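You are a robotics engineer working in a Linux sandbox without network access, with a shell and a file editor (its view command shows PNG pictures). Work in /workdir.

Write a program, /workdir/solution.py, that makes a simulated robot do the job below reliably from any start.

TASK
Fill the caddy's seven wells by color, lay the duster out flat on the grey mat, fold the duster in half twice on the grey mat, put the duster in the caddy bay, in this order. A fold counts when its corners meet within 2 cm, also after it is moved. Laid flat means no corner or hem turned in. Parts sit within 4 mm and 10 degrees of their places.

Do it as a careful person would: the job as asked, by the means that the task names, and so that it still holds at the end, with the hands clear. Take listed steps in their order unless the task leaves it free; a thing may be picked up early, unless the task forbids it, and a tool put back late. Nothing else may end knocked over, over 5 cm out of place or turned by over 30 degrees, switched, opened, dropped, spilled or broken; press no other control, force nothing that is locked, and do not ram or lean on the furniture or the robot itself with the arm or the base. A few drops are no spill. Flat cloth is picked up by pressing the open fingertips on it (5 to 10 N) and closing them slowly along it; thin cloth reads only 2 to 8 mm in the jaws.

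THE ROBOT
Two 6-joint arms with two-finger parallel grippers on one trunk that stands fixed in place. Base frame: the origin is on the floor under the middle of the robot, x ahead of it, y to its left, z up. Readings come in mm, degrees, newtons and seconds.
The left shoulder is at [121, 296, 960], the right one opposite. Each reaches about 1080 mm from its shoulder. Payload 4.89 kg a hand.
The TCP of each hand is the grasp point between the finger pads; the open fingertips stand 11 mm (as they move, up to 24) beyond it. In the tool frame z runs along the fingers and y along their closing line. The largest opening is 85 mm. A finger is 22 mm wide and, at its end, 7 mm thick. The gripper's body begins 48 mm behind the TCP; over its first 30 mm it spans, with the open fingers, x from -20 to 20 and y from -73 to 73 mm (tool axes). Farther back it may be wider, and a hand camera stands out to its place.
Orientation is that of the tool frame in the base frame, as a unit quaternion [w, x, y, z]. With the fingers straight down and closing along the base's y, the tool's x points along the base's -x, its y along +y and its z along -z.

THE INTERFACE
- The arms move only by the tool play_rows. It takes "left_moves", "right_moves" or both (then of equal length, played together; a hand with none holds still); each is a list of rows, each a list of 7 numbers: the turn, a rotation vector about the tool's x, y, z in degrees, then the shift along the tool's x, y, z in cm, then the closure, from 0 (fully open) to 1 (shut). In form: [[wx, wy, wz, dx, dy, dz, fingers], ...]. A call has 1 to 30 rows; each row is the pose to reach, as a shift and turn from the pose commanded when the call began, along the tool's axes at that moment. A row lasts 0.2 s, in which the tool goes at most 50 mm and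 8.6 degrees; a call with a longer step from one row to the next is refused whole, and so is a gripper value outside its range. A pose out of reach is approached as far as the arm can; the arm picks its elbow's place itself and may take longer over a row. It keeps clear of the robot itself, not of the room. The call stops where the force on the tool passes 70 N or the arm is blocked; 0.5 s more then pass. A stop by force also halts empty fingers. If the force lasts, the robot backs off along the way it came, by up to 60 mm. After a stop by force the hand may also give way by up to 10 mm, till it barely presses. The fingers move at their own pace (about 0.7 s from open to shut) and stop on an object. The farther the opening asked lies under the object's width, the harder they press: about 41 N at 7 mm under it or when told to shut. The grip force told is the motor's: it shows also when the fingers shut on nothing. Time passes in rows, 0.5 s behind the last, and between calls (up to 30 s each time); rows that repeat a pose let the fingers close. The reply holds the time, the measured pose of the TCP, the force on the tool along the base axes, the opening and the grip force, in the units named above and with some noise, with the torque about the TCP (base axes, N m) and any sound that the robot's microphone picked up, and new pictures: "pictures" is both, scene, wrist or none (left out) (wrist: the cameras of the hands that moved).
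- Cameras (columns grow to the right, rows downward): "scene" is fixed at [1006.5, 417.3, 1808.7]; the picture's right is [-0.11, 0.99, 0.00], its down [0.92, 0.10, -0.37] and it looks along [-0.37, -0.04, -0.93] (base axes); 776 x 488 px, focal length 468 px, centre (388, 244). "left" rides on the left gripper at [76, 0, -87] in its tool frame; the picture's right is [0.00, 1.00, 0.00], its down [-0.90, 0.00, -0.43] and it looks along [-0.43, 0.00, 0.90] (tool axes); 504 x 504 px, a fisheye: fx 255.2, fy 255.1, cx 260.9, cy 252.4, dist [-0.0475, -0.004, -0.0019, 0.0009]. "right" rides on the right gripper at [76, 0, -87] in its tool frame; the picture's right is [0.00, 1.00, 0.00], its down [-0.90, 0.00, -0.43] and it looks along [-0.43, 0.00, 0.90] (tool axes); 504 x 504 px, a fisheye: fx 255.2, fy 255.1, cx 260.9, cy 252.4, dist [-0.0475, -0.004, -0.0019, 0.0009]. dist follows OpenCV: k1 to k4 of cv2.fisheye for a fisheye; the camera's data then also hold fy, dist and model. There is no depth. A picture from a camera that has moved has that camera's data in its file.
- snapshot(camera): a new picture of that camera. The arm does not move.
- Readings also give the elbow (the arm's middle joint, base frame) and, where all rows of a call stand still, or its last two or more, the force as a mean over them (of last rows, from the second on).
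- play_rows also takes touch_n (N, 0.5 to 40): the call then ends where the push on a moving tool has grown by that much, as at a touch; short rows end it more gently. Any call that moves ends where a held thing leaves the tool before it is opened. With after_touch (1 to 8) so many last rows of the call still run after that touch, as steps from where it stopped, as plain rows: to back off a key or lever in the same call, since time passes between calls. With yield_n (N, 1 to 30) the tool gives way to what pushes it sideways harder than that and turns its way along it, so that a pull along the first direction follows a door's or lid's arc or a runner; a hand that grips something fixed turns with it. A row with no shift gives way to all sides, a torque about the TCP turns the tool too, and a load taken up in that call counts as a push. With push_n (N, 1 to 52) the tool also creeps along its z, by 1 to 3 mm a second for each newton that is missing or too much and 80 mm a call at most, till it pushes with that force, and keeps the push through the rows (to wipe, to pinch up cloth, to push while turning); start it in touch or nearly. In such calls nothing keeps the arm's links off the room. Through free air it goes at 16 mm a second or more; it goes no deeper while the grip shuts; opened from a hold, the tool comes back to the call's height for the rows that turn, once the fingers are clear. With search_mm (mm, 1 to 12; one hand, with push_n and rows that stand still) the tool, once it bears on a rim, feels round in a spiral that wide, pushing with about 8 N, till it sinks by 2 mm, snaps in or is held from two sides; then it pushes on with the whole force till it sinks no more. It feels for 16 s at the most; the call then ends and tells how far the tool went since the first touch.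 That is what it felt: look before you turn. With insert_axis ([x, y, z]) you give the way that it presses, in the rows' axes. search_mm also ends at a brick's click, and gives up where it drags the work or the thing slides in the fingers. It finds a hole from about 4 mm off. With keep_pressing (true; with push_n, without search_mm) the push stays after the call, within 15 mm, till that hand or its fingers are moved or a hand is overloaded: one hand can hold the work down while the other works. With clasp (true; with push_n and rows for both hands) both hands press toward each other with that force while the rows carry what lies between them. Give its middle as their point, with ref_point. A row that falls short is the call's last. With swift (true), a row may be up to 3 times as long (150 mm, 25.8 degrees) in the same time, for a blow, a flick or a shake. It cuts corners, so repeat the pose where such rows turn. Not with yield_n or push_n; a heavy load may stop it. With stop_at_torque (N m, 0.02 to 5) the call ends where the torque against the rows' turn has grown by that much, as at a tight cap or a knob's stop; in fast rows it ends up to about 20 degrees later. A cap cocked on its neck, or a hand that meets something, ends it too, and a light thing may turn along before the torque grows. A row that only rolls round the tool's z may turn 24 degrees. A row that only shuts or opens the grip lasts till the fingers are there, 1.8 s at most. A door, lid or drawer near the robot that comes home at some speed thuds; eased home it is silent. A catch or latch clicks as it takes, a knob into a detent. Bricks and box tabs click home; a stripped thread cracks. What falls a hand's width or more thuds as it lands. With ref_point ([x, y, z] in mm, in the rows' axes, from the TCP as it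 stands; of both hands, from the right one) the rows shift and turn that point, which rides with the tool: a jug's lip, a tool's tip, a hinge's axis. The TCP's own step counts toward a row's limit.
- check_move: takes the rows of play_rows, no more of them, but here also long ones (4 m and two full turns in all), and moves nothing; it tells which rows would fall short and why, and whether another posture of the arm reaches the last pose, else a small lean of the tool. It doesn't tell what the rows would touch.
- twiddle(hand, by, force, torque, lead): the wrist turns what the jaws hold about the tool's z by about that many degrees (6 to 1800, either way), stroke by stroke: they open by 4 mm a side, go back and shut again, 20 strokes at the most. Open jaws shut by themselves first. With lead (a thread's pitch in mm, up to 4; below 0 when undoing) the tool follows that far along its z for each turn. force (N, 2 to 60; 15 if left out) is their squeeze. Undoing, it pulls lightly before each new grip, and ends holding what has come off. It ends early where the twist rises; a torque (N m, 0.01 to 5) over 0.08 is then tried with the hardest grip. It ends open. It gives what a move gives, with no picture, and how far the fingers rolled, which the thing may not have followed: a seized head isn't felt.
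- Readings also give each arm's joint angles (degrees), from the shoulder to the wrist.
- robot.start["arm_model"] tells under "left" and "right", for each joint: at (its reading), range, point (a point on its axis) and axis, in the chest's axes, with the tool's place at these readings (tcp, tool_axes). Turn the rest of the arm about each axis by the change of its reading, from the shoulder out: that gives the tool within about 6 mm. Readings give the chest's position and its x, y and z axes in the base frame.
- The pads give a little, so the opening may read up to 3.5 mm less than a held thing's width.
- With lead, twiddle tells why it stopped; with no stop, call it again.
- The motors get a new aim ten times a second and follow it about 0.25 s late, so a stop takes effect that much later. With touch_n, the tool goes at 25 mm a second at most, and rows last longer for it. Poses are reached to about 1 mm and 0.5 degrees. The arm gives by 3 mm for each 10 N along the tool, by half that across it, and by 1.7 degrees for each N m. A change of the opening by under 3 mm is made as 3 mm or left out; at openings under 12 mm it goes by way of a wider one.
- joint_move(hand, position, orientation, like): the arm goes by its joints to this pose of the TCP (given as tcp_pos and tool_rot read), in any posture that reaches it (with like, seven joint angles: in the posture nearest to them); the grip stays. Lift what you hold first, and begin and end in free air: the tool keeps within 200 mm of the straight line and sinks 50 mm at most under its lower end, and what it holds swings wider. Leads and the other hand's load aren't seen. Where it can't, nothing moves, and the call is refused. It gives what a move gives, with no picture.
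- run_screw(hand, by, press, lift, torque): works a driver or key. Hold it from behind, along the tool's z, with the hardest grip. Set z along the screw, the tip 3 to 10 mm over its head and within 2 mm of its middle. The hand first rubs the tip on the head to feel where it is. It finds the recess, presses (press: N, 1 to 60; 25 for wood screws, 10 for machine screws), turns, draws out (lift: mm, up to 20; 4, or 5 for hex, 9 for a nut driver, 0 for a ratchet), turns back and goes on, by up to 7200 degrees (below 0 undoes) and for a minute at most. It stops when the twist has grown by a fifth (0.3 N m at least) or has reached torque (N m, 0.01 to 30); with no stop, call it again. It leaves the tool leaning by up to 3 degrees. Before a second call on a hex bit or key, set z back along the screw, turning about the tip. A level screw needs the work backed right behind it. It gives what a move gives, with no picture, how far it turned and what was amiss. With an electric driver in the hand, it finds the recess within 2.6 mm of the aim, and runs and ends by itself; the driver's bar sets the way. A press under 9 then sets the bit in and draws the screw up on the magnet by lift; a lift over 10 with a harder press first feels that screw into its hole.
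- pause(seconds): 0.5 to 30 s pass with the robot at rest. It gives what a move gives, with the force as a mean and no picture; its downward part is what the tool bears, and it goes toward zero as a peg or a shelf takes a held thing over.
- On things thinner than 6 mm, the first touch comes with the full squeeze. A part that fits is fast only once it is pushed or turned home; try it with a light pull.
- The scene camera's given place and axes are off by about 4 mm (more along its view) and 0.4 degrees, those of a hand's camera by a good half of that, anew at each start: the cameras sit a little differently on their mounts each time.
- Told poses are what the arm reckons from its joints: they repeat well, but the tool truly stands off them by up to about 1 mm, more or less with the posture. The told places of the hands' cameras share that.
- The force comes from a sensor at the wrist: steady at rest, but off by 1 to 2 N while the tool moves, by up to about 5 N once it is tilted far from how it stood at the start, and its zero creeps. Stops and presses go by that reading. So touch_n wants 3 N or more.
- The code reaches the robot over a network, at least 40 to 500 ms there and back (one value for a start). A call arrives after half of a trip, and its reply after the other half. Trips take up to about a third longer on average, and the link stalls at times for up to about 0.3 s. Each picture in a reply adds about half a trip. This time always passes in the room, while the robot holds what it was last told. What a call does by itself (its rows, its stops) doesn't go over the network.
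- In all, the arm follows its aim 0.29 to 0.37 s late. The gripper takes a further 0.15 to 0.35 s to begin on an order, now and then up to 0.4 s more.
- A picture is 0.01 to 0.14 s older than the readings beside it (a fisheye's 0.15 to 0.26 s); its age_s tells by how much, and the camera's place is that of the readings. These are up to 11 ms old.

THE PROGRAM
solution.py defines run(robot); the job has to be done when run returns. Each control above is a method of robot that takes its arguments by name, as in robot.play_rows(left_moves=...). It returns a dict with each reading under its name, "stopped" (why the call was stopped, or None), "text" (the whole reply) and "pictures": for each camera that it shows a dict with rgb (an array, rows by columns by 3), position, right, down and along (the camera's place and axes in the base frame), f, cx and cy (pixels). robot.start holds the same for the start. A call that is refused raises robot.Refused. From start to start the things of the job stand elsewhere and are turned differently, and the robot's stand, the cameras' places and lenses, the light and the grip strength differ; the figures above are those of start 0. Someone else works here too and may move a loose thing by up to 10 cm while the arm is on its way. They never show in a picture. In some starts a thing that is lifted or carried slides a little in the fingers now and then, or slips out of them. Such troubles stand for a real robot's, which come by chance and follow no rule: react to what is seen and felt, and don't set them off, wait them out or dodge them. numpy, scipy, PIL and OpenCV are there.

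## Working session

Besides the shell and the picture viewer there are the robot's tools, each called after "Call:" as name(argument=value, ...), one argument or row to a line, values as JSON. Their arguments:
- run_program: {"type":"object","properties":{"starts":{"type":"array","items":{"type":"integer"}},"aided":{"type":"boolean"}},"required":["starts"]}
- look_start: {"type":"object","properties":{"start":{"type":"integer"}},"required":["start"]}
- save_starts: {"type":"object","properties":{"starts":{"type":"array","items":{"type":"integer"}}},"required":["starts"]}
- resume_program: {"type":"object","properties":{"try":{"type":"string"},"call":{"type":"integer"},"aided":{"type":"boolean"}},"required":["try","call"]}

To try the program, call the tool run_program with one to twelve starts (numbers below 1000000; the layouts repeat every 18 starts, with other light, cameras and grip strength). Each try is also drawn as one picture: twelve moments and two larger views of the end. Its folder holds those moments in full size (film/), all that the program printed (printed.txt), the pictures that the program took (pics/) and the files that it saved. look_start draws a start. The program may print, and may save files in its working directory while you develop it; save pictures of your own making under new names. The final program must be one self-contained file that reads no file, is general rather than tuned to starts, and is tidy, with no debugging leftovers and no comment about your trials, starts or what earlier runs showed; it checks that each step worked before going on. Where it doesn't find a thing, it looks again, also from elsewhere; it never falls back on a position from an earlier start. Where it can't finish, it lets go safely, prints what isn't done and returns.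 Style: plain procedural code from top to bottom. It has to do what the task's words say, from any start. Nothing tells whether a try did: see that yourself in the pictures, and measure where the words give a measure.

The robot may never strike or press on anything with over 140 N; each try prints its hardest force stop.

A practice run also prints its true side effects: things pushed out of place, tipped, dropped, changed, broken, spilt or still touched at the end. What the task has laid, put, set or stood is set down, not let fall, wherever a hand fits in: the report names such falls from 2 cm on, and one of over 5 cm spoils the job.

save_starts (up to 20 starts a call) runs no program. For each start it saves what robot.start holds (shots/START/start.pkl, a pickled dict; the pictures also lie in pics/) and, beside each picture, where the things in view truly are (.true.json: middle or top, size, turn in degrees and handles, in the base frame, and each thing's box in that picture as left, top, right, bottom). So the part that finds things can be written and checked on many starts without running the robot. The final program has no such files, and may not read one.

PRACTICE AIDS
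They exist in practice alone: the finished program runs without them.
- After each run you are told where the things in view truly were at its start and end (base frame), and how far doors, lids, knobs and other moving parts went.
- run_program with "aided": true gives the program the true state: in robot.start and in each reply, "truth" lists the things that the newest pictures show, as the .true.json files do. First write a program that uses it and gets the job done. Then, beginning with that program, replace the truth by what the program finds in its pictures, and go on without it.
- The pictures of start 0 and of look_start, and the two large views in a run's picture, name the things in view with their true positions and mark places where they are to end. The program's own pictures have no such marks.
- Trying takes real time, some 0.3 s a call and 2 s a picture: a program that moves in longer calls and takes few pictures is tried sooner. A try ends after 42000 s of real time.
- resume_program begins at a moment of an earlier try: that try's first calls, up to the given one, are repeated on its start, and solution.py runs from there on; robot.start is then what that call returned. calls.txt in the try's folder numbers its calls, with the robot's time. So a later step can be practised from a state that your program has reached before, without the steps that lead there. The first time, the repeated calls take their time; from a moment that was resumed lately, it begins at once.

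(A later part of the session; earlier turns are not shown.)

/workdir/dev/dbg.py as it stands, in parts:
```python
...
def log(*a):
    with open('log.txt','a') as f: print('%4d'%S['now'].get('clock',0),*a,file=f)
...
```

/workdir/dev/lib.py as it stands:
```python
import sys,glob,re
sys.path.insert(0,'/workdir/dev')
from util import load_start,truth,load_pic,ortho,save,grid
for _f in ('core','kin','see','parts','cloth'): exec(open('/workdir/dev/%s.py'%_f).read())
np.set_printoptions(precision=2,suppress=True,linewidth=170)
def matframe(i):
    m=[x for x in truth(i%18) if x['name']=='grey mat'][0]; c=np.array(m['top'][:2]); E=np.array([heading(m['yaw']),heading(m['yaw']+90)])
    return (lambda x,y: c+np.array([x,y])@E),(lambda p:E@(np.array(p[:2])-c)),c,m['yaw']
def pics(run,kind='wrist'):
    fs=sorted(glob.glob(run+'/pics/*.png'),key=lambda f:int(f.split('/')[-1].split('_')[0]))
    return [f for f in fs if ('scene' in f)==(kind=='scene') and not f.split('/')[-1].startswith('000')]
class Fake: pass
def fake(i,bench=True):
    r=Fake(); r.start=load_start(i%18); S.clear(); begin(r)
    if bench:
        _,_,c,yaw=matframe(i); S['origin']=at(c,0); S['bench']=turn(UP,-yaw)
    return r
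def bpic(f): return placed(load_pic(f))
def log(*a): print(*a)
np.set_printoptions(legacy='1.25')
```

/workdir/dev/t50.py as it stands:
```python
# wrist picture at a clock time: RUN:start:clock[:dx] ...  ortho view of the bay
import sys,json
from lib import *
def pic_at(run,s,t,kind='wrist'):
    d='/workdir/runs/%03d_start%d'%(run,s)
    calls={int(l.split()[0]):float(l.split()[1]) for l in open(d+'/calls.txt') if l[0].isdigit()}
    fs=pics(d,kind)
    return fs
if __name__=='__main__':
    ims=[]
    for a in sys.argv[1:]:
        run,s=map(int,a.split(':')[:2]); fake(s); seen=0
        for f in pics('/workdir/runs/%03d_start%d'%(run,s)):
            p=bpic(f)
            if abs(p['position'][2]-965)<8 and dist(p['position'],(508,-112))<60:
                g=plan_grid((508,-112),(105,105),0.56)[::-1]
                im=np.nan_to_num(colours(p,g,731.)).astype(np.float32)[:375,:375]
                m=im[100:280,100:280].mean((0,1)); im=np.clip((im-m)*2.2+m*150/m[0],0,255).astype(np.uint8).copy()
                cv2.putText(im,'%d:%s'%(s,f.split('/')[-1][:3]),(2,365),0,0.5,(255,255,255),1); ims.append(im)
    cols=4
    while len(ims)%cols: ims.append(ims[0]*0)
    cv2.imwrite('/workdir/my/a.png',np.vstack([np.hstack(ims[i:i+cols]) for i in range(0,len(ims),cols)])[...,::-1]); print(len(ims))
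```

Call:
run_program(
  starts=[198,199,200,201,202,203,204,205,206,207,208,209],
  aided=true,
)

```text
start 198: the program ran to its end; ended at 424 s after 143 calls; force stops 0; side effects: none; picture: runs/156_start198/film.png
truly, at the start (base frame, mm): paint pot middle [902.0, 544.0, 746.0], turned -174.0 degrees; paint pot middle [1018.0, 430.0, 746.0], turned 88.0 degrees; paint pot middle [834.0, 450.0, 746.0], turned -53.0 degrees; wax stick middle [976.0, 555.0, 745.0], turned -111.0 degrees; wax stick middle [899.0, 426.0, 745.0], turned 79.0 degrees; wax stick middle [957.0, 597.0, 745.0], turned 116.0 degrees; wax stick middle [907.0, 341.0, 745.0], turned 9.0 degrees; duster middle [750.0, 270.0, 736.0], its own corners [[678.0, 295.0, 721.0], [650.0, 208.0, 721.0], [849.0, 327.0, 722.0], [785.0, 398.0, 722.0]], 35% lying open; grey mat top [582.0, 547.0, 722.0], turned -45.0 degrees; caddy bay top [862.0, 108.0, 726.0], turned -45.0 degrees; work shorts middle [310.0, 776.0, 746.0], its own corners (two of the hem, then the upper outer ends) [[384.0, 811.0, 721.0], [265.0, 680.0, 721.0], [314.0, 787.0, 741.0], [342.0, 773.0, 748.0]], the middle of its top edge [389.0, 798.0, 744.0], 21% lying open
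truly, at the end (base frame, mm): paint pot middle [902.0, 544.0, 746.0], turned -174.0 degrees; paint pot middle [1018.0, 430.0, 746.0], turned 88.0 degrees; paint pot middle [834.0, 450.0, 746.0], turned -53.0 degrees; wax stick middle [976.0, 555.0, 745.0], turned -111.0 degrees; wax stick middle [899.0, 426.0, 745.0], turned 79.0 degrees; wax stick middle [957.0, 597.0, 745.0], turned 116.0 degrees; wax stick middle [907.0, 341.0, 745.0], turned 9.0 degrees; duster middle [567.0, 514.0, 723.0], its own corners [[605.0, 309.0, 723.0], [771.0, 555.0, 723.0], [522.0, 720.0, 727.0], [367.0, 480.0, 728.0]], 99% lying open; grey mat top [582.0, 547.0, 722.0], turned -45.0 degrees; caddy bay top [862.0, 108.0, 726.0], turned -45.0 degrees; folded work shorts middle [71.0, 1007.0, 744.0], turned -44.0 degrees; folded work shorts middle [63.0, 1006.0, 728.0], turned -46.0 degrees; work shorts middle [310.0, 776.0, 746.0], its own corners (two of the hem, then the upper outer ends) [[384.0, 811.0, 721.0], [265.0, 680.0, 721.0], [314.0, 787.0, 741.0], [342.0, 773.0, 748.0]], the middle of its top edge [389.0, 798.0, 744.0], 21% lying open
Not done: the duster does not lie flat

start 199: the program ran to its end; ended at 424 s after 169 calls; force stops 0; side effects: none; picture: runs/156_start199/film.png
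truly, at the start (base frame, mm): paint pot middle [1037.0, -258.0, 746.0], turned 143.0 degrees; paint pot middle [923.0, -332.0, 746.0], turned -59.0 degrees; paint pot middle [851.0, -309.0, 746.0], turned 107.0 degrees; wax stick middle [900.0, -214.0, 745.0], turned -147.0 degrees; wax stick middle [949.0, -225.0, 745.0], turned -159.0 degrees; wax stick middle [1001.0, -323.0, 745.0], turned 23.0 degrees; wax stick middle [954.0, -394.0, 745.0], turned -109.0 degrees; duster middle [661.0, -273.0, 737.0], its own corners [[632.0, -238.0, 721.0], [553.0, -273.0, 721.0], [792.0, -291.0, 721.0], [759.0, -190.0, 722.0]], 32% lying open; grey mat top [798.0, 25.0, 722.0], turned -90.0 degrees; caddy bay top [686.0, -483.0, 726.0], turned -90.0 degrees; touch-up caddy middle [748.0, -483.0, 738.0], turned -90.0 degrees
truly, at the end (base frame, mm): paint pot middle [1037.0, -258.0, 746.0], turned 143.0 degrees; paint pot middle [923.0, -332.0, 746.0], turned -59.0 degrees; paint pot middle [851.0, -309.0, 746.0], turned 107.0 degrees; wax stick middle [900.0, -214.0, 745.0], turned -147.0 degrees; wax stick middle [949.0, -225.0, 745.0], turned -159.0 degrees; wax stick middle [1001.0, -323.0, 745.0], turned 23.0 degrees; wax stick middle [954.0, -394.0, 745.0], turned -109.0 degrees; duster middle [818.0, 30.0, 725.0], its own corners [[660.0, 155.0, 723.0], [714.0, -138.0, 723.0], [873.0, -78.0, 723.0], [945.0, 149.0, 738.0]], 80% lying open; grey mat top [798.0, 25.0, 722.0], turned -90.0 degrees; caddy bay top [686.0, -483.0, 726.0], turned -90.0 degrees; touch-up caddy middle [748.0, -483.0, 738.0], turned -90.0 degrees
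Not done: the duster does not lie flat

start 200: the program ran to its end; ended at 499 s after 199 calls; force stops 0; side effects: none; picture: runs/156_start200/film.png
truly, at the start (base frame, mm): paint pot middle [976.0, 505.0, 746.0], turned -54.0 degrees; paint pot middle [882.0, 413.0, 746.0], turned -129.0 degrees; paint pot middle [1037.0, 422.0, 746.0], turned 6.0 degrees; wax stick middle [801.0, 396.0, 745.0], turned -110.0 degrees; wax stick middle [822.0, 462.0, 745.0], turned 156.0 degrees; wax stick middle [890.0, 506.0, 745.0], turned -163.0 degrees; wax stick middle [864.0, 334.0, 745.0], turned 61.0 degrees; duster middle [702.0, 249.0, 734.0], its own corners [[645.0, 282.0, 721.0], [618.0, 176.0, 721.0], [809.0, 311.0, 722.0], [704.0, 382.0, 722.0]], 36% lying open; grey mat top [582.0, 547.0, 722.0], turned -45.0 degrees; caddy bay top [862.0, 108.0, 726.0], turned -45.0 degrees
truly, at the end (base frame, mm): paint pot middle [976.0, 505.0, 746.0], turned -54.0 degrees; paint pot middle [882.0, 413.0, 746.0], turned -129.0 degrees; paint pot middle [1037.0, 422.0, 746.0], turned 6.0 degrees; wax stick middle [801.0, 396.0, 745.0], turned -110.0 degrees; wax stick middle [822.0, 462.0, 745.0], turned 156.0 degrees; wax stick middle [890.0, 506.0, 745.0], turned -163.0 degrees; wax stick middle [864.0, 334.0, 745.0], turned 61.0 degrees; duster middle [569.0, 526.0, 724.0], its own corners [[767.0, 578.0, 727.0], [617.0, 332.0, 723.0], [375.0, 484.0, 732.0], [522.0, 711.0, 723.0]], 97% lying open; grey mat top [582.0, 547.0, 722.0], turned -45.0 degrees; caddy bay top [862.0, 108.0, 726.0], turned -45.0 degrees; folded work shorts middle [71.0, 1007.0, 744.0], turned -44.0 degrees; folded work shorts middle [63.0, 1006.0, 728.0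], turned -46.0 degrees; work shorts middle [310.0, 776.0, 746.0], its own corners (two of the hem, then the upper outer ends) [[384.0, 811.0, 721.0], [265.0, 680.0, 721.0], [314.0, 787.0, 741.0], [342.0, 773.0, 748.0]], the middle of its top edge [389.0, 798.0, 744.0], 21% lying open
Not done: the duster does not lie flat

start 201: the program ran to its end; ended at 655 s after 262 calls; force stops 0; side effects: none; picture: runs/156_start201/film.png
truly, at the start (base frame, mm): paint pot middle [931.0, -249.0, 746.0], turned -151.0 degrees; paint pot middle [926.0, -325.0, 746.0], turned 73.0 degrees; paint pot middle [1018.0, -252.0, 746.0], turned 13.0 degrees; wax stick middle [869.0, -263.0, 745.0], turned -116.0 degrees; wax stick middle [827.0, -264.0, 745.0], turned -18.0 degrees; wax stick middle [1026.0, -364.0, 745.0], turned 45.0 degrees; wax stick middle [830.0, -346.0, 745.0], turned -105.0 degrees; duster middle [654.0, -272.0, 735.0], its own corners [[638.0, -208.0, 721.0], [557.0, -256.0, 721.0], [773.0, -309.0, 721.0], [727.0, -180.0, 722.0]], 32% lying open; grey mat top [798.0, 25.0, 722.0], turned -90.0 degrees; caddy bay top [686.0, -483.0, 726.0], turned -90.0 degrees; touch-up caddy middle [748.0, -483.0, 738.0], turned -90.0 degrees
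truly, at the end (base frame, mm): paint pot middle [931.0, -249.0, 746.0], turned -151.0 degrees; paint pot middle [926.0, -325.0, 746.0], turned 73.0 degrees; paint pot middle [1018.0, -252.0, 746.0], turned 13.0 degrees; wax stick middle [869.0, -263.0, 745.0], turned -116.0 degrees; wax stick middle [827.0, -264.0, 745.0], turned -18.0 degrees; wax stick middle [1026.0, -364.0, 745.0], turned 45.0 degrees; wax stick middle [830.0, -346.0, 745.0], turned -105.0 degrees; duster middle [864.0, 0.0, 732.0], its own corners [[931.0, -147.0, 729.0], [845.0, -52.0, 746.0], [915.0, 132.0, 728.0], [720.0, 15.0, 723.0]], 37% lying open; grey mat top [798.0, 25.0, 722.0], turned -90.0 degrees; caddy bay top [686.0, -483.0, 726.0], turned -90.0 degrees; touch-up caddy middle [748.0, -483.0, 738.0], turned -90.0 degrees
Not done: the duster does not lie flat

start 202: the program ran to its end; ended at 447 s after 179 calls; force stops 0; side effects: none; picture: runs/156_start202/film.png
truly, at the start (base frame, mm): paint pot middle [943.0, 476.0, 746.0], turned 171.0 degrees; paint pot middle [767.0, 414.0, 746.0], turned -110.0 degrees; paint pot middle [876.0, 512.0, 746.0], turned -42.0 degrees; wax stick middle [897.0, 418.0, 745.0], turned -79.0 degrees; wax stick middle [1024.0, 444.0, 745.0], turned -57.0 degrees; wax stick middle [818.0, 451.0, 745.0], turned 143.0 degrees; wax stick middle [993.0, 343.0, 745.0], turned 149.0 degrees; duster middle [702.0, 254.0, 734.0], its own corners [[618.0, 275.0, 721.0], [609.0, 188.0, 721.0], [796.0, 315.0, 721.0], [699.0, 380.0, 728.0]], 37% lying open; grey mat top [582.0, 547.0, 722.0], turned -45.0 degrees; caddy bay top [862.0, 108.0, 726.0], turned -45.0 degrees; work shorts middle [310.0, 776.0, 746.0],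 its own corners (two of the hem, then the upper outer ends) [[384.0, 811.0, 721.0], [265.0, 680.0, 721.0], [314.0, 787.0, 741.0], [342.0, 773.0, 748.0]], the middle of its top edge [389.0, 798.0, 744.0], 21% lying open
truly, at the end (base frame, mm): paint pot middle [943.0, 476.0, 746.0], turned 171.0 degrees; paint pot middle [767.0, 414.0, 746.0], turned -110.0 degrees; paint pot middle [876.0, 512.0, 746.0], turned -42.0 degrees; wax stick middle [897.0, 418.0, 745.0], turned -79.0 degrees; wax stick middle [1024.0, 444.0, 745.0], turned -57.0 degrees; wax stick middle [818.0, 451.0, 745.0], turned 143.0 degrees; wax stick middle [993.0, 343.0, 745.0], turned 149.0 degrees; duster middle [867.0, 107.0, 729.0], its own corners [[882.0, 199.0, 734.0], [866.0, 213.0, 727.0], [861.0, 215.0, 728.0], [883.0, 194.0, 730.0]], 28% lying open; grey mat top [582.0, 547.0, 722.0], turned -45.0 degrees; caddy bay top [862.0, 108.0, 726.0], turned -45.0 degrees; folded work shorts middle [71.0, 1007.0, 744.0], turned -44.0 degrees; folded work shorts middle [63.0, 1006.0, 728.0], turned -46.0 degrees; work shorts middle [310.0, 776.0, 746.0], its own corners (two of the hem, then the upper outer ends) [[384.0, 811.0, 721.0], [265.0, 680.0, 721.0], [314.0, 787.0, 741.0], [342.0, 773.0, 748.0]], the middle of its top edge [389.0, 798.0, 744.0], 21% lying open
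Not done: the duster does not lie flat

start 203: the program ran to its end; ended at 429 s after 164 calls; force stops 0; side effects: none; picture: runs/156_start203/film.png
truly, at the start (base frame, mm): paint pot middle [936.0, 420.0, 746.0], turned 73.0 degrees; paint pot middle [863.0, 345.0, 746.0], turned -86.0 degrees; paint pot middle [847.0, 467.0, 746.0], turned -79.0 degrees; wax stick middle [1041.0, 483.0, 745.0], turned 9.0 degrees; wax stick middle [928.0, 497.0, 745.0], turned 20.0 degrees; wax stick middle [898.0, 585.0, 745.0], turned -138.0 degrees; wax stick middle [793.0, 375.0, 745.0], turned -44.0 degrees; duster middle [707.0, 240.0, 736.0], its own corners [[630.0, 251.0, 721.0], [630.0, 160.0, 721.0], [795.0, 314.0, 721.0], [693.0, 366.0, 722.0]], 36% lying open; grey mat top [582.0, 547.0, 722.0], turned -45.0 degrees; caddy bay top [862.0, 108.0, 726.0], turned -45.0 degrees; work shorts middle [310.0, 776.0, 746.0], its own corners (two of the hem, then the upper outer ends) [[384.0, 811.0, 721.0], [265.0, 680.0, 721.0], [314.0, 787.0, 741.0], [342.0, 773.0, 748.0]], the middle of its top edge [389.0, 798.0, 744.0], 21% lying open
truly, at the end (base frame, mm): paint pot middle [936.0, 420.0, 746.0], turned 73.0 degrees; paint pot middle [863.0, 345.0, 746.0], turned -86.0 degrees; paint pot middle [847.0, 467.0, 746.0], turned -79.0 degrees; wax stick middle [1041.0, 483.0, 745.0], turned 9.0 degrees; wax stick middle [928.0, 497.0, 745.0], turned 20.0 degrees; wax stick middle [898.0, 585.0, 745.0], turned -138.0 degrees; wax stick middle [793.0, 375.0, 745.0], turned -44.0 degrees; duster middle [864.0, 113.0, 729.0], its own corners [[863.0, 211.0, 728.0], [862.0, 211.0, 728.0], [874.0, 213.0, 727.0], [868.0, 212.0, 727.0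]], 26% lying open; grey mat top [582.0, 547.0, 722.0], turned -45.0 degrees; caddy bay top [862.0, 108.0, 726.0], turned -45.0 degrees; folded work shorts middle [71.0, 1007.0, 744.0], turned -44.0 degrees; folded work shorts middle [63.0, 1006.0, 728.0], turned -46.0 degrees; work shorts middle [310.0, 776.0, 746.0], its own corners (two of the hem, then the upper outer ends) [[384.0, 811.0, 721.0], [265.0, 680.0, 721.0], [314.0, 787.0, 741.0], [342.0, 773.0, 748.0]], the middle of its top edge [389.0, 798.0, 744.0], 21% lying open
Not done: the duster does not lie flat

start 204: the program ran to its end; ended at 451 s after 174 calls; force stops 0; side effects: none; picture: runs/156_start204/film.png
truly, at the start (base frame, mm): paint pot middle [918.0, -288.0, 746.0], turned 0.0 degrees; paint pot middle [859.0, -246.0, 746.0], turned -91.0 degrees; paint pot middle [976.0, -399.0, 746.0], turned 124.0 degrees; wax stick middle [851.0, -353.0, 745.0], turned -121.0 degrees; wax stick middle [915.0, -385.0, 745.0], turned 36.0 degrees; wax stick middle [990.0, -343.0, 745.0], turned 77.0 degrees; wax stick middle [832.0, -303.0, 745.0], turned -73.0 degrees; duster middle [671.0, -317.0, 735.0], its own corners [[634.0, -251.0, 721.0], [564.0, -302.0, 721.0], [776.0, -351.0, 721.0], [789.0, -227.0, 722.0]], 37% lying open; grey mat top [798.0, -25.0, 722.0], turned -90.0 degrees; caddy bay top [686.0, -533.0, 726.0], turned -90.0 degrees
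truly, at the end (base frame, mm): paint pot middle [918.0, -288.0, 746.0], turned 0.0 degrees; paint pot middle [859.0, -246.0, 746.0], turned -91.0 degrees; paint pot middle [976.0, -399.0, 746.0], turned 124.0 degrees; wax stick middle [851.0, -353.0, 745.0], turned -121.0 degrees; wax stick middle [915.0, -385.0, 745.0], turned 36.0 degrees; wax stick middle [990.0, -343.0, 745.0], turned 77.0 degrees; wax stick middle [832.0, -303.0, 745.0], turned -73.0 degrees; duster middle [670.0, -59.0, 727.0], its own corners [[741.0, -234.0, 721.0], [828.0, 38.0, 736.0], [549.0, 92.0, 721.0], [648.0, -138.0, 725.0]], 76% lying open; grey mat top [798.0, -25.0, 722.0], turned -90.0 degrees; caddy bay top [686.0, -533.0, 726.0], turned -90.0 degrees
Not done: the duster does not lie flat

start 205: the program ran to its end; ended at 473 s after 210 calls; force stops 0; side effects: none; picture: runs/156_start205/film.png
truly, at the start (base frame, mm): paint pot middle [1065.0, -389.0, 746.0], turned -119.0 degrees; paint pot middle [873.0, -339.0, 746.0], turned -111.0 degrees; paint pot middle [923.0, -250.0, 746.0], turned -110.0 degrees; wax stick middle [970.0, -359.0, 745.0], turned -23.0 degrees; wax stick middle [861.0, -268.0, 745.0], turned -41.0 degrees; wax stick middle [998.0, -273.0, 745.0], turned -60.0 degrees; wax stick middle [943.0, -404.0, 745.0], turned -59.0 degrees; duster middle [674.0, -317.0, 735.0], its own corners [[637.0, -254.0, 721.0], [563.0, -313.0, 721.0], [805.0, -355.0, 721.0], [771.0, -225.0, 726.0]], 34% lying open; grey mat top [798.0, -25.0, 722.0], turned -90.0 degrees; caddy bay top [686.0, -533.0, 726.0], turned -90.0 degrees; work shorts middle [768.0, 330.0, 746.0], its own corners (two of the hem, then the upper outer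 ends) [[845.0, 302.0, 721.0], [668.0, 294.0, 721.0], [779.0, 334.0, 741.0], [789.0, 305.0, 748.0]], the middle of its top edge [840.0, 289.0, 744.0], 21% lying open; touch-up caddy middle [748.0, -533.0, 738.0], turned -90.0 degrees
truly, at the end (base frame, mm): paint pot middle [1065.0, -389.0, 746.0], turned -119.0 degrees; paint pot middle [873.0, -339.0, 746.0], turned -111.0 degrees; paint pot middle [923.0, -250.0, 746.0], turned -110.0 degrees; wax stick middle [970.0, -359.0, 745.0], turned -23.0 degrees; wax stick middle [861.0, -268.0, 745.0], turned -41.0 degrees; wax stick middle [998.0, -273.0, 745.0], turned -60.0 degrees; wax stick middle [943.0, -404.0, 745.0], turned -59.0 degrees; duster middle [689.0, -39.0, 735.0], its own corners [[762.0, -17.0, 723.0], [747.0, -7.0, 723.0], [706.0, 24.0, 723.0], [772.0, -6.0, 725.0]], 18% lying open; grey mat top [798.0, -25.0, 722.0], turned -90.0 degrees; caddy bay top [686.0, -533.0, 726.0], turned -90.0 degrees
Not done: the duster does not lie flat

start 206: the program ran to its end; ended at 465 s after 173 calls; force stops 0; side effects: none; picture: runs/156_start206/film.png
truly, at the start (base frame, mm): paint pot middle [954.0, 484.0, 746.0], turned 107.0 degrees; paint pot middle [877.0, 432.0, 746.0], turned 144.0 degrees; paint pot middle [829.0, 476.0, 746.0], turned -65.0 degrees; wax stick middle [841.0, 364.0, 745.0], turned 125.0 degrees; wax stick middle [800.0, 432.0, 745.0], turned -42.0 degrees; wax stick middle [1023.0, 472.0, 745.0], turned 164.0 degrees; wax stick middle [812.0, 393.0, 745.0], turned -44.0 degrees; duster middle [708.0, 234.0, 736.0], its own corners [[627.0, 238.0, 721.0], [631.0, 159.0, 721.0], [794.0, 302.0, 721.0], [736.0, 354.0, 722.0]], 32% lying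 open; grey mat top [582.0, 547.0, 722.0], turned -45.0 degrees; caddy bay top [862.0, 108.0, 726.0], turned -45.0 degrees; work shorts middle [310.0, 776.0, 746.0], its own corners (two of the hem, then the upper outer ends) [[384.0, 811.0, 721.0], [265.0, 680.0, 721.0], [314.0, 787.0, 741.0], [342.0, 773.0, 748.0]], the middle of its top edge [389.0, 798.0, 744.0], 21% lying open
truly, at the end (base frame, mm): paint pot middle [954.0, 484.0, 746.0], turned 107.0 degrees; paint pot middle [877.0, 432.0, 746.0], turned 144.0 degrees; paint pot middle [829.0, 476.0, 746.0], turned -65.0 degrees; wax stick middle [841.0, 364.0, 745.0], turned 125.0 degrees; wax stick middle [800.0, 432.0, 745.0], turned -42.0 degrees; wax stick middle [1023.0, 472.0, 745.0], turned 164.0 degrees; wax stick middle [812.0, 393.0, 745.0], turned -44.0 degrees; duster middle [868.0, 109.0, 729.0], its own corners [[894.0, 207.0, 729.0], [864.0, 210.0, 736.0], [857.0, 206.0, 727.0], [861.0, 206.0, 727.0]], 28% lying open; grey mat top [582.0, 547.0, 722.0], turned -45.0 degrees; caddy bay top [862.0, 108.0, 726.0], turned -45.0 degrees; folded work shorts middle [71.0, 1007.0, 744.0], turned -44.0 degrees; folded work shorts middle [63.0, 1006.0, 728.0], turned -46.0 degrees; work shorts middle [310.0, 776.0, 746.0], its own corners (two of the hem, then the upper outer ends) [[384.0, 811.0, 721.0], [265.0, 680.0, 721.0], [314.0, 787.0, 741.0], [342.0, 773.0, 748.0]], the middle of its top edge [389.0, 798.0, 744.0], 21% lying open
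Not done: the duster does not lie flat

start 207: the program ran to its end; ended at 453 s after 190 calls; force stops 0; side effects: none; picture: runs/156_start207/film.png
truly, at the start (base frame, mm): paint pot middle [837.0, -380.0, 746.0], turned 84.0 degrees; paint pot middle [1025.0, -562.0, 746.0], turned 155.0 degrees; paint pot middle [904.0, -407.0, 746.0], turned 91.0 degrees; wax stick middle [984.0, -450.0, 745.0], turned -4.0 degrees; wax stick middle [886.0, -360.0, 745.0], turned -100.0 degrees; wax stick middle [1026.0, -389.0, 745.0], turned -118.0 degrees; wax stick middle [878.0, -458.0, 745.0], turned -95.0 degrees; duster middle [693.0, -421.0, 735.0], its own corners [[646.0, -349.0, 721.0], [598.0, -427.0, 720.0], [822.0, -448.0, 721.0], [801.0, -345.0, 722.0]], 34% lying open; grey mat top [798.0, -125.0, 722.0], turned -90.0 degrees; caddy bay top [686.0, -633.0, 726.0], turned -90.0 degrees
truly, at the end (base frame, mm): paint pot middle [838.0, -381.0, 746.0], turned 85.0 degrees; paint pot middle [1025.0, -562.0, 746.0], turned 155.0 degrees; paint pot middle [904.0, -407.0, 746.0], turned 91.0 degrees; wax stick middle [984.0, -450.0, 745.0], turned -4.0 degrees; wax stick middle [886.0, -360.0, 745.0], turned -100.0 degrees; wax stick middle [1026.0, -389.0, 745.0], turned -118.0 degrees; wax stick middle [878.0, -458.0, 745.0], turned -95.0 degrees; duster middle [662.0, -175.0, 728.0], its own corners [[590.0, -111.0, 729.0], [595.0, -106.0, 723.0], [602.0, -104.0, 724.0], [618.0, -98.0, 726.0]], 23% lying open; grey mat top [798.0, -125.0, 722.0], turned -90.0 degrees; caddy bay top [686.0, -633.0, 726.0], turned -90.0 degrees
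Not done: the duster does not lie flat

start 208: the program ran to its end; ended at 445 s after 166 calls; force stops 0; side effects: none; picture: runs/156_start208/film.png
truly, at the start (base frame, mm): paint pot middle [1065.0, -381.0, 746.0], turned 90.0 degrees; paint pot middle [1067.0, -164.0, 746.0], turned -118.0 degrees; paint pot middle [944.0, -281.0, 746.0], turned -90.0 degrees; wax stick middle [845.0, -281.0, 745.0], turned -37.0 degrees; wax stick middle [864.0, -209.0, 745.0], turned -16.0 degrees; wax stick middle [821.0, -357.0, 745.0], turned 4.0 degrees; wax stick middle [968.0, -348.0, 745.0], turned -57.0 degrees; duster middle [652.0, -273.0, 734.0], its own corners [[615.0, -212.0, 721.0], [559.0, -262.0, 720.0], [769.0, -301.0, 721.0], [726.0, -175.0, 721.0]], 34% lying open; grey mat top [798.0, 25.0, 722.0], turned -90.0 degrees; caddy bay top [686.0, -483.0, 726.0], turned -90.0 degrees; touch-up caddy middle [748.0, -483.0, 738.0], turned -90.0 degrees; work shorts middle [768.0, 380.0, 746.0], its own corners (two of the hem, then the upper outer ends) [[845.0, 352.0, 721.0], [668.0, 344.0, 721.0], [779.0, 384.0, 741.0], [789.0, 355.0, 748.0]], the middle of its top edge [840.0, 339.0, 744.0], 21% lying open
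truly, at the end (base frame, mm): paint pot middle [1065.0, -381.0, 746.0], turned 90.0 degrees; paint pot middle [1067.0, -164.0, 746.0], turned -118.0 degrees; paint pot middle [944.0, -281.0, 746.0], turned -90.0 degrees; wax stick middle [845.0, -281.0, 745.0], turned -37.0 degrees; wax stick middle [864.0, -209.0, 745.0], turned -16.0 degrees; wax stick middle [821.0, -357.0, 745.0], turned 4.0 degrees; wax stick middle [968.0, -348.0, 745.0], turned -57.0 degrees; duster middle [725.0, 48.0, 726.0], its own corners [[891.0, -75.0, 729.0], [614.0, -82.0, 731.0], [559.0, 121.0, 721.0], [822.0, 162.0, 723.0]], 75% lying open; grey mat top [798.0, 25.0, 722.0], turned -90.0 degrees; caddy bay top [686.0, -483.0, 726.0], turned -90.0 degrees; touch-up caddy middle [748.0, -483.0, 738.0], turned -90.0 degrees
Not done: the duster does not lie flat

start 209: the program ran to its end; ended at 585 s after 230 calls; force stops 0; side effects: none; picture: runs/156_start209/film.png
truly, at the start (base frame, mm): paint pot middle [878.0, 428.0, 746.0], turned -40.0 degrees; paint pot middle [924.0, 493.0, 746.0], turned 109.0 degrees; paint pot middle [976.0, 416.0, 746.0], turned 28.0 degrees; wax stick middle [830.0, 451.0, 745.0], turned 123.0 degrees; wax stick middle [1029.0, 340.0, 745.0], turned 178.0 degrees; wax stick middle [796.0, 419.0, 745.0], turned 172.0 degrees; wax stick middle [864.0, 327.0, 745.0], turned -44.0 degrees; duster middle [693.0, 249.0, 733.0], its own corners [[626.0, 272.0, 721.0], [609.0, 181.0, 721.0], [793.0, 318.0, 722.0], [709.0, 378.0, 722.0]], 37% lying open; grey mat top [582.0, 547.0, 722.0], turned -45.0 degrees; caddy bay top [862.0, 108.0, 726.0], turned -45.0 degrees
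truly, at the end (base frame, mm): paint pot middle [878.0, 428.0, 746.0], turned -40.0 degrees; paint pot middle [924.0, 493.0, 746.0], turned 109.0 degrees; paint pot middle [976.0, 416.0, 746.0], turned 28.0 degrees; wax stick middle [830.0, 451.0, 745.0], turned 123.0 degrees; wax stick middle [1029.0, 340.0, 745.0], turned 178.0 degrees; wax stick middle [796.0, 419.0, 745.0], turned 172.0 degrees; wax stick middle [864.0, 327.0, 745.0], turned -44.0 degrees; duster middle [560.0, 516.0, 724.0], its own corners [[360.0, 485.0, 723.0], [594.0, 323.0, 734.0], [762.0, 557.0, 723.0], [516.0, 710.0, 731.0]], 95% lying open; grey mat top [582.0, 547.0, 722.0], turned -45.0 degrees; caddy bay top [862.0, 108.0, 726.0], turned -45.0 degrees; folded work shorts middle [71.0, 1007.0, 744.0], turned -44.0 degrees; folded work shorts middle [63.0, 1006.0, 728.0], turned -46.0 degrees; work shorts middle [310.0, 776.0, 746.0], its own corners (two of the hem, then the upper outer ends) [[384.0, 811.0, 721.0], [265.0, 680.0, 721.0], [314.0, 787.0, 741.0], [342.0, 773.0, 748.0]], the middle of its top edge [389.0, 798.0, 744.0], 21% lying open
Not done: the duster does not lie flat
```

```bash
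cd /workdir/dev; W=1000 python3 st.py 156 | sed 's/# bench[^]]*\] [-0-9.]*//'; python3 t47.py 156; python3 t48.py 156;  python3 t50.py 156:198 156:199 156:200 156:201 156:202 156:203 156:204 156:205 156:206 156:207 156:208 156:209
```

```text
198 D  35 d 73 L4.1 76 L7.7 89 L3.5 97(7) L4.9 TROUBLE
199 H  32 d 79 L2.4 98(6) #b3 F 51/p6 # over [21. 22.] # faces [2.0, 2.0] 2.8 # short 0.0 26/a7 # apart [0.0, 0.0] P26/a7 # fold seen -2.0 24.5 s2.7>2.7 # bay [154. 160. 157. 152.] [-77.76 -78.04] [88.13 89.9 ] B26/a19 # apart [21.0, 2.5] #DONE 26/a19 # lift True 35 L5.1 TROUBLE
200 D  36 d 63 L2.7 99(10) #i10 99(12) L5.3 100(13) #i13 100(12) L4.5 SHORT LOST 50 L13.0n 78 L5.4 81 L4.5 TROUBLE
201 H  32 d 78 L2.1 98(5) #b5 F 52/p11 # over [22. 19.] # faces [2.4, 2.0] 2.8 # short 7.0 26/a12 # apart [1.5, 0.0] P26/a12 # fold seen 0.0 24.5 s6.8>2.4 25/a20 L10.9 42 L7.0 SHORT 35 d 31 # rope 259 d 45 # rope 325 d 36 # rope 280 # stretch 28 L10.5 TROUBLE
202 D  37 d 73 L3.0 SHORT LOST 99(6) #b2 F 52/p10 # over [24. 21.] SHORT # faces [2.1, 2.1] 2.8 # short 0.0 26/a14 # apart [0.0, 0.0] P26/a14 # fold seen -0.5 24.5 s12.2>11.9 26/a14 # apart [0.0, 0.0] P26/a14 # fold seen -3.0 21.0 s8.0>5.9 25/a17 # apart [11.0, 0.0] P25/a17 # fold seen -4.0 17.5 s3.1>2.8 # bay [157. 166. 155. 158.] [-84.18 -79.73] [86.07 85.73] B28/a30 # apart [27.5, 8.0] 28/a30 TROUBLE
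203 D  36 d 78 L2.7 98(10) #i10 99(3) #b5 F 50/p12 # over [25. 23.] SHORT # faces [1.9, 2.9] 2.8 # short 7.5 26/a10 # apart [0.0, 0.0] P26/a10 # fold seen -2.0 24.5 s6.7>3.5 26/a20 # apart [0.0, 0.0] P26/a20 # fold seen -4.0 21.0 s3.5>3.2 # bay [157. 160. 160. 156.] [-81.64 -81.84] [81.8 81.15] B26/a12 # apart [2.5, 9.5] #DONE TROUBLE
204 H  37 d 75 L2.4 99(7) #b3 F 51/p11 # over [15. 23.] # faces [1.9, 1.9] 2.8 # short 0.0 27/a13 # apart [0.0, 0.0] P27/a13 # fold seen 1.5 24.5 s3.5>1.6 24/a17 # apart [0.0, 2.0] P24/a17 # fold seen -3.5 28.0 s1.9>1.9 21/a16 L7.8 TROUBLE
205 H  34 d 51 L2.6 98(5) #b6 F 50/p14 # over [20. 18.] # faces [2.1, 2.1] 2.8 # short 0.0 26/a10 # apart [3.5, 0.0] P26/a10 # fold seen 2.0 24.5 s3.6>1.5 25/a21 # apart [23.5, 0.0] P25/a21 # fold seen -6.5 28.0 s5.1>2.1 23/a27 # apart [28.5, 14.5] P23/a27 # fold seen -11.0 24.5 23/a27 # apart [29.0, 0.0] P23/a27 # fold seen -11.0 24.5 23/a27 # apart [29.5, 0.0] P23/a27 # fold seen -11.5 24.5 23/a27 L10.8 TROUBLE
206 D  32 d 61 L5.2 83 L1.7 99(11) #i11 99(3) #b3 F 52/p6 # over [22. 21.] SHORT # faces [2.9, 2.5] 2.8 # short 8.0 26/a13 # apart [0.0, 0.0] P26/a13 # fold seen -1.5 24.5 s2.9>2.5 # bay [151. 162. 184. 157.] [-78.57 -84.34] [85.41 95.14] B28/a37 # apart [26.5, 4.5] 28/a37 TROUBLE
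207 H  34 d 54 L3.3 SHORT 53 L5.0 71 L1.9 99(5) #b4 F 52/p9 # over [20. 20.] # faces [2.1, 2.1] 2.8 # short 0.0 26/a12 # apart [5.5, 0.0] P26/a12 # fold seen 1.5 24.5 s6.3>1.7 25/a32 # apart [0.0, 0.0] P25/a32 # fold seen -4.0 21.0 s1.7>1.7 23/a31 TROUBLE
208 H  34 d 49 L6.7 95(9) #b4 F 49/p34 # over [17. 27.] # faces [1.6, 3.2] 2.8 # short 0.0 31 L4.8 62 L4.1 74 L4.2 SHORT TROUBLE
209 D  37 d 55 L6.7 82 L3.4 97(7) #b5 F 51/p7 # over [17. 19.] SHORT # faces [2.5, 2.5] 2.8 # short 0.0 26/a9 # apart [0.0, 0.0] P26/a9 # fold seen 0.0 24.5 s4.3>1.9 26/a35 L9.6n 41 d 45 # rope 348 # stretch 56 L4.2 TROUBLE
156 199 H 300 2.7>2.7 P 7 (  2, -5, 2) (  1,  0, 1) ( -1,  2, 3) ( -1,  1, 2) | B19 ( 12, 10, 3) ( 16, 16, 1) ( 28, 16, 3) (  9, 11, 4)
156 202 D 434 3.1>2.8 P17 (-14, -5, 2) (  1,  0, 1) ( -1,  3, 9) (  1,  0, 4) | B30 ( -2,  0, 2) (  3,  2, 1) ( 24,  4, 8) ( 28,  1, 4)
156 203 D 417 3.5>3.2 P20 (  2, -1, 1) ( 14,  4, 1) ( -6,  0, 1) ( -3, -1, 1) | B12 (  7,  5, 1) ( 10, 10, 1) (  3,  0, 2) (  4,  1, 2)
156 206 D 451 2.9>2.5 P13 ( -4, -7, 1) (  5,  0, 1) (  0,  4, 7) (  0,  0, 6) | B37 (  2, -9, 1) (  5, -6, 1) ( 28, 18, 3) (  4, -1,10)
156 199 H 300 2.7>2.7 H (  0,  0, 3) (  4,  7, 1) ( 19,  7, 3) ( -2,  2, 4) | B19 ( 12, 10, 3) ( 16, 16, 1) ( 28, 16, 3) (  9, 11, 4)
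156 202 D 434 3.1>2.8 H (  0,  0, 2) (  6,  6, 1) ( 26,  9,10) ( 28,  7, 4) | B30 ( -2,  0, 2) (  3,  2, 1) ( 24,  4, 8) ( 28,  1, 4)
156 203 D 417 3.5>3.2 H (  0,  0, 1) (  4,  7, 1) ( -4, -4, 2) ( -2, -3, 1) | B12 (  7,  5, 1) ( 10, 10, 1) (  3,  0, 2) (  4,  1, 2)
156 206 D 451 2.9>2.5 H (  0,  0, 1) (  5,  6, 1) ( 22, 22, 5) (  3,  7,10) | B37 (  2, -9, 1) (  5, -6, 1) ( 28, 18, 3) (  4, -1,10)
4
```

View /workdir/my/a.png

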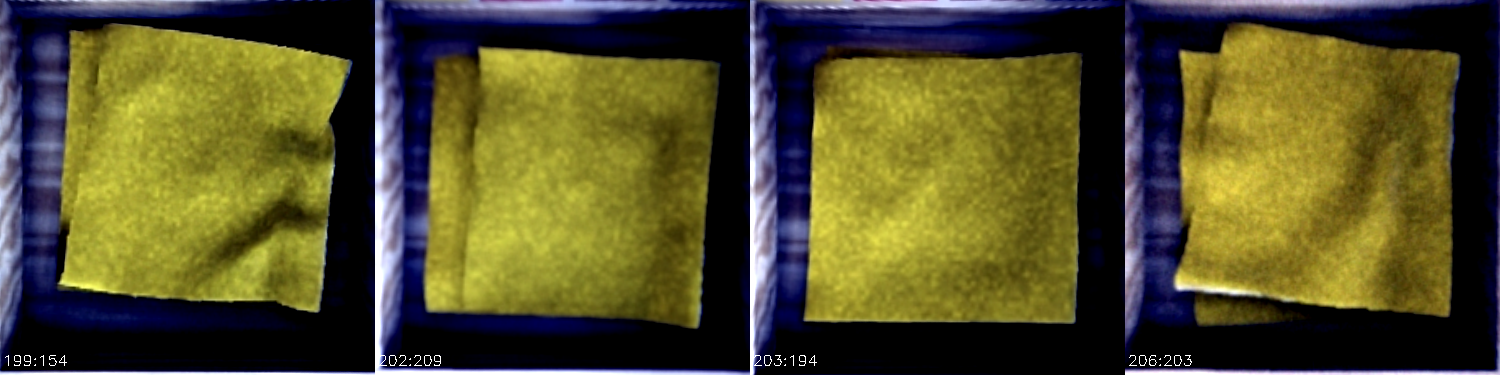

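```bash
cd /workdir/dev; cat > t55.py <<'EOF'
# scoop: shift of each layer's corner along y (bottom..top), first scoops only
import sys,glob,re,numpy as np
rows=[]
for run in sys.argv[1:]:
  for f in sorted(glob.glob('/workdir/runs/%s_start*/log.txt'%run)):
    s=int(re.search(r'start(\d+)',f)[1]); st={}; n=0; seen='?'
    for l in open(f):
        w=l.split()
        if len(w)>2 and w[1]=='TRUE' and '(' in l:
            st[w[2]]=np.array([list(map(int,m)) for m in re.findall(r'\((-?\d+),(-?\d+),(-?\d+)\)',l)]); st[w[2]+'top']=float(re.search(r'top ([\d.]+)',l)[1])
            if w[2]=='flat': n=0
            if w[2]=='scooped' and 'flat' in st:
                F=st['flat']; far=F[:,1]>F[:,1].mean(); right=F[:,0]>F[:,0].mean()
                try: o=[np.flatnonzero(a&b)[0] for a,b in((far,~right),(far,right),(~far,right),(~far,~right))]
                except: continue
                P=st['packet'][o]; n+=1
                if n==1: rows.append((P[2:,1].mean()-P[:2,1].mean(),'%s %d %s %-9s seen %5s top %2d>%2d len %s y %s dy %s'%(run,s,'D' if s%18 in(0,2,4,5,8,11,13,17) else 'H',sc,seen,st['packettop'],st['scoopedtop'],ln,P[:,1]-P[0,1],(st['scooped'][o]-P)[:,1])))
        if len(w)>2 and w[1]=='scooped': sc=w[2]
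        if 'fold seen' in l: seen=w[4]
        if len(w)>2 and w[1]=='close':
            q=np.array(eval(re.search(r'\[\[.*\]\]',l)[0])); ln=int(np.sort(q[:,1])[2:].mean()-np.sort(q[:,1])[:2].mean())
for r in sorted(rows): print('%5.1f'%r[0],r[1])
EOF
python3 t55.py 145 152 153 154 155 156
```

```text
-18.0 155 203 D 3.5>3.5   seen   0.0 top 15>18 len 152 y [  0   0 -18 -18] dy [-5 -9 -8 -6]
-17.5 152 175 D 3.7       seen   1.0 top 16>18 len 151 y [  0   1 -20 -14] dy [ -8 -15 -11 -11]
-15.0 152 180 D 4.4       seen   2.5 top 16>18 len 152 y [  0   1 -17 -12] dy [ 0 -3 -5 -5]
-14.5 152 181 H 3.6       seen   2.0 top 19>17 len 151 y [  0  -1 -19 -11] dy [-3 -8 -5 -5]
-13.5 154 202 D 7.7>2.8   seen  -0.5 top 18>32 len 151 y [  0   3 -15  -9] dy [ 0 -7 -1  2]
-12.5 152 179 D 6.7       seen  -1.5 top 18>27 len 151 y [  0   3 -16  -6] dy [ 0 -5  0  0]
-12.0 155 209 D 7.1>1.9   seen   0.5 top 22>24 len 150 y [  0 -21 -17 -28] dy [-1 -3 -4 -3]
-11.5 155 198 D 7.6>6.9   seen   1.5 top 26>25 len 151 y [  0 -15 -17 -21] dy [-5 -9 -8 -7]
-11.5 155 202 D 2.8>2.8   seen  -1.0 top 17>30 len 152 y [  0   0 -15  -8] dy [ 0 -4  0 13]
-11.5 155 205 H 0.0>0.0   seen   1.5 top 15>21 len 155 y [  0 -12 -18 -17] dy [-1 -2  1  7]
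-11.0 153 195 H 3.7>3.7   seen   1.0 top 18>16 len 152 y [  0   0 -13  -9] dy [ 0 -2  1  0]
-10.0 152 178 H 7.1       seen  -1.0 top 17>18 len 152 y [  0   0 -10 -10] dy [ 0 -1 -1 -6]
-10.0 153 190 H 3.6>3.1   seen  -1.0 top 15>20 len 153 y [  0  -3 -12 -11] dy [ 0 -6 -7 -6]
 -9.5 152 184 D 10.4      seen   0.5 top 14>20 len 152 y [  0  -1 -12  -8] dy [ 0 -6 -3  0]
 -9.0 145 166 D 3.5       seen     ? top 15>17 len 150 y [  0   2 -10  -6] dy [ 0 -8 -7 -7]
 -9.0 152 185 D 2.9       seen   1.0 top 18>17 len 151 y [  0  -1 -10  -9] dy [-3 -8 -7 -8]
 -8.5 155 201 H 3.2>2.8   seen  -0.5 top 18>21 len 152 y [  0   0 -11  -6] dy [-2 -8 -8 -9]
 -8.5 155 201 H 4.4>4.0   seen  -1.0 top 17>24 len 152 y [ 0  0 -9 -8] dy [-2 -8 -7 -7]
 -8.0 155 200 D 3.1>2.9   seen   0.5 top 17>24 len 151 y [  0   0 -10  -6] dy [-1 -8 -5  1]
 -7.5 155 208 H 3.9>3.7   seen  -1.5 top 18>20 len 153 y [ 0 14 -1  0] dy [ 0  1 -2  6]
 -7.0 152 182 D 7.9       seen   0.5 top 15>18 len 152 y [  0  -3 -10  -7] dy [-1 -9 -7 -8]
 -6.5 145 163 H 3.6       seen     ? top 15>21 len 150 y [ 0 -1 -8 -6] dy [ 0 -5 -9 -8]
 -6.5 153 196 H 8.0>7.1   seen  -2.0 top 15>18 len 154 y [ 0  2 -7 -4] dy [ 0 -4 -3  0]
 -6.5 156 203 D 6.7>3.5   seen  -2.0 top 21>22 len 152 y [ 0 -4 -8 -9] dy [ -1  -9 -10 -12]
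 -6.0 155 205 H 4.8>4.5   seen   1.0 top 17>32 len 154 y [ 0 -5 -8 -9] dy [ 0 -3 -3 18]
 -5.5 156 202 D 12.2>11.9 seen  -0.5 top 19>22 len 149 y [  0  -9  -9 -11] dy [-1 -6  2  0]
 -4.0 155 207 H 5.7>5.2   seen  -0.5 top 17>24 len 151 y [ 0 -1 -4 -5] dy [ 0 -6 -9 -7]
 -4.0 156 201 H 6.8>2.4   seen   0.0 top 19>45 len 150 y [ 0 -3 -6 -5] dy [-3 -8 -7  8]
 -3.5 155 202 D 7.7>2.8   seen  -1.5 top 17>30 len 149 y [ 0 -1 -4 -4] dy [ 0 -3 -2  5]
 -3.0 153 187 H 4.3>4.0   seen   0.0 top 15>28 len 149 y [ 0 -1 -4 -3] dy [ 0 -8 -8 14]
 -3.0 154 204 H 4.5>4.5   seen  -1.0 top 15>18 len 149 y [ 0 -6 -5 -7] dy [ -2  -8 -10  -9]
 -2.5 153 189 H 8.0>4.0   seen   0.5 top 17>35 len 150 y [ 0  2 -3  0] dy [ -1 -11 -12   7]
 -2.5 155 204 H 8.3>7.0   seen  -0.5 top 15>25 len 149 y [ 0 -2 -4 -3] dy [ 0 -4 -3 -2]
 -2.5 156 199 H 2.7>2.7   seen  -2.0 top 15>42 len 151 y [ 0  1 -2 -2] dy [ 0 -9 -8  8]
 -2.0 153 186 H 6.4>3.2   seen  -4.0 top 22>22 len 152 y [ 0 -8 -5 -7] dy [  0  -9 -11  -8]
 -1.0 145 167 D 6.3       seen     ? top 21>26 len 150 y [ 0 -9 -4 -7] dy [-2 -8 -7 15]
 -1.0 145 169 H 3.5       seen     ? top 13>23 len 148 y [ 0  2 -3  3] dy [ 0 -7 -7  9]
 -1.0 152 177 H 4.8       seen   3.0 top 18>20 len 147 y [  0  -6   7 -15] dy [ -5  -7  -8 -10]
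 -1.0 155 206 D 6.5>1.5   seen   1.0 top 12>23 len 150 y [ 0  2 -2  2] dy [ 0  0 -1 27]
 -0.5 145 164 D 4.0       seen     ? top 18>40 len 153 y [ 0 -6 -3 -4] dy [ 0 -2 -7  5]
 -0.5 145 165 H 3.2       seen     ? top 15>34 len 148 y [ 0 -1 -2  0] dy [-1 -5 -5  7]
 -0.5 156 206 D 2.9>2.5   seen  -1.5 top 14>36 len 152 y [ 0 -9 -5 -5] dy [ 0 -3 -4 17]
  0.0 145 168 H 2.7       seen     ? top 13>17 len 151 y [ 0 -2 -1 -1] dy [ 2  1 -3 -5]
  0.0 145 170 D 7.2       seen     ? top 18>23 len 152 y [ 0 -9 -4 -5] dy [ 1  1  2 18]
  0.0 156 207 H 6.3>1.7   seen   1.5 top 15>20 len 149 y [ 0  4 -3  7] dy [  0 -10  -9  11]
  1.5 145 162 D 3.3       seen     ? top 17>20 len 150 y [ 0 -8  3 -8] dy [ 0 -6 -4 -2]
  1.5 156 205 H 3.6>1.5   seen   2.0 top 14>40 len 152 y [ 0 -1  0  2] dy [ 0 -2 -2 18]
  2.0 152 174 H 6.4       seen   0.5 top 21>23 len 151 y [  0 -14   0 -10] dy [ -1 -14 -15 -15]
  2.0 154 208 H 3.7>2.1   seen   0.0 top 16>33 len 150 y [ 0 -3  3 -2] dy [-1 -1  0 12]
  2.0 156 209 D 4.3>1.9   seen   0.0 top 17>21 len 148 y [ 0 -6 -3  1] dy [-1 -4 -5 19]
  2.5 156 204 H 3.5>1.6   seen   1.5 top 19>20 len 149 y [ 0  2 -1  8] dy [ 0 -3 -2  8]
  5.0 145 172 H 2.1       seen     ? top 18>22 len 145 y [0 3 5 8] dy [ 0 -3 -3 10]
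  5.0 152 176 H 6.5       seen  -0.5 top 18>24 len 153 y [  0 -20   0 -10] dy [-1 -9 -2 -7]
  5.0 153 194 H 6.6>3.1   seen   1.0 top 16>34 len 147 y [ 0 -1 10 -1] dy [ 2  2  6 11]
  8.0 145 171 H 6.3       seen     ? top 15>38 len 148 y [ 0 -4 11  1] dy [ 0 -4 -7  6]
 10.0 153 194 H 2.3>2.0   seen  -0.5 top 20>20 len 151 y [ 0  2 -3 25] dy [-3 -8 -1  4]
 41.5 155 204 H 6.7>2.9   seen   3.0 top 27>25 len 146 y [ 0 16 52 47] dy [ 0 -5 -7 -9]
 66.5 145 173 D 7.3       seen     ? top 21>25 len 153 y [  0 -19 108   6] dy [ 0 -5 -7  8]
```

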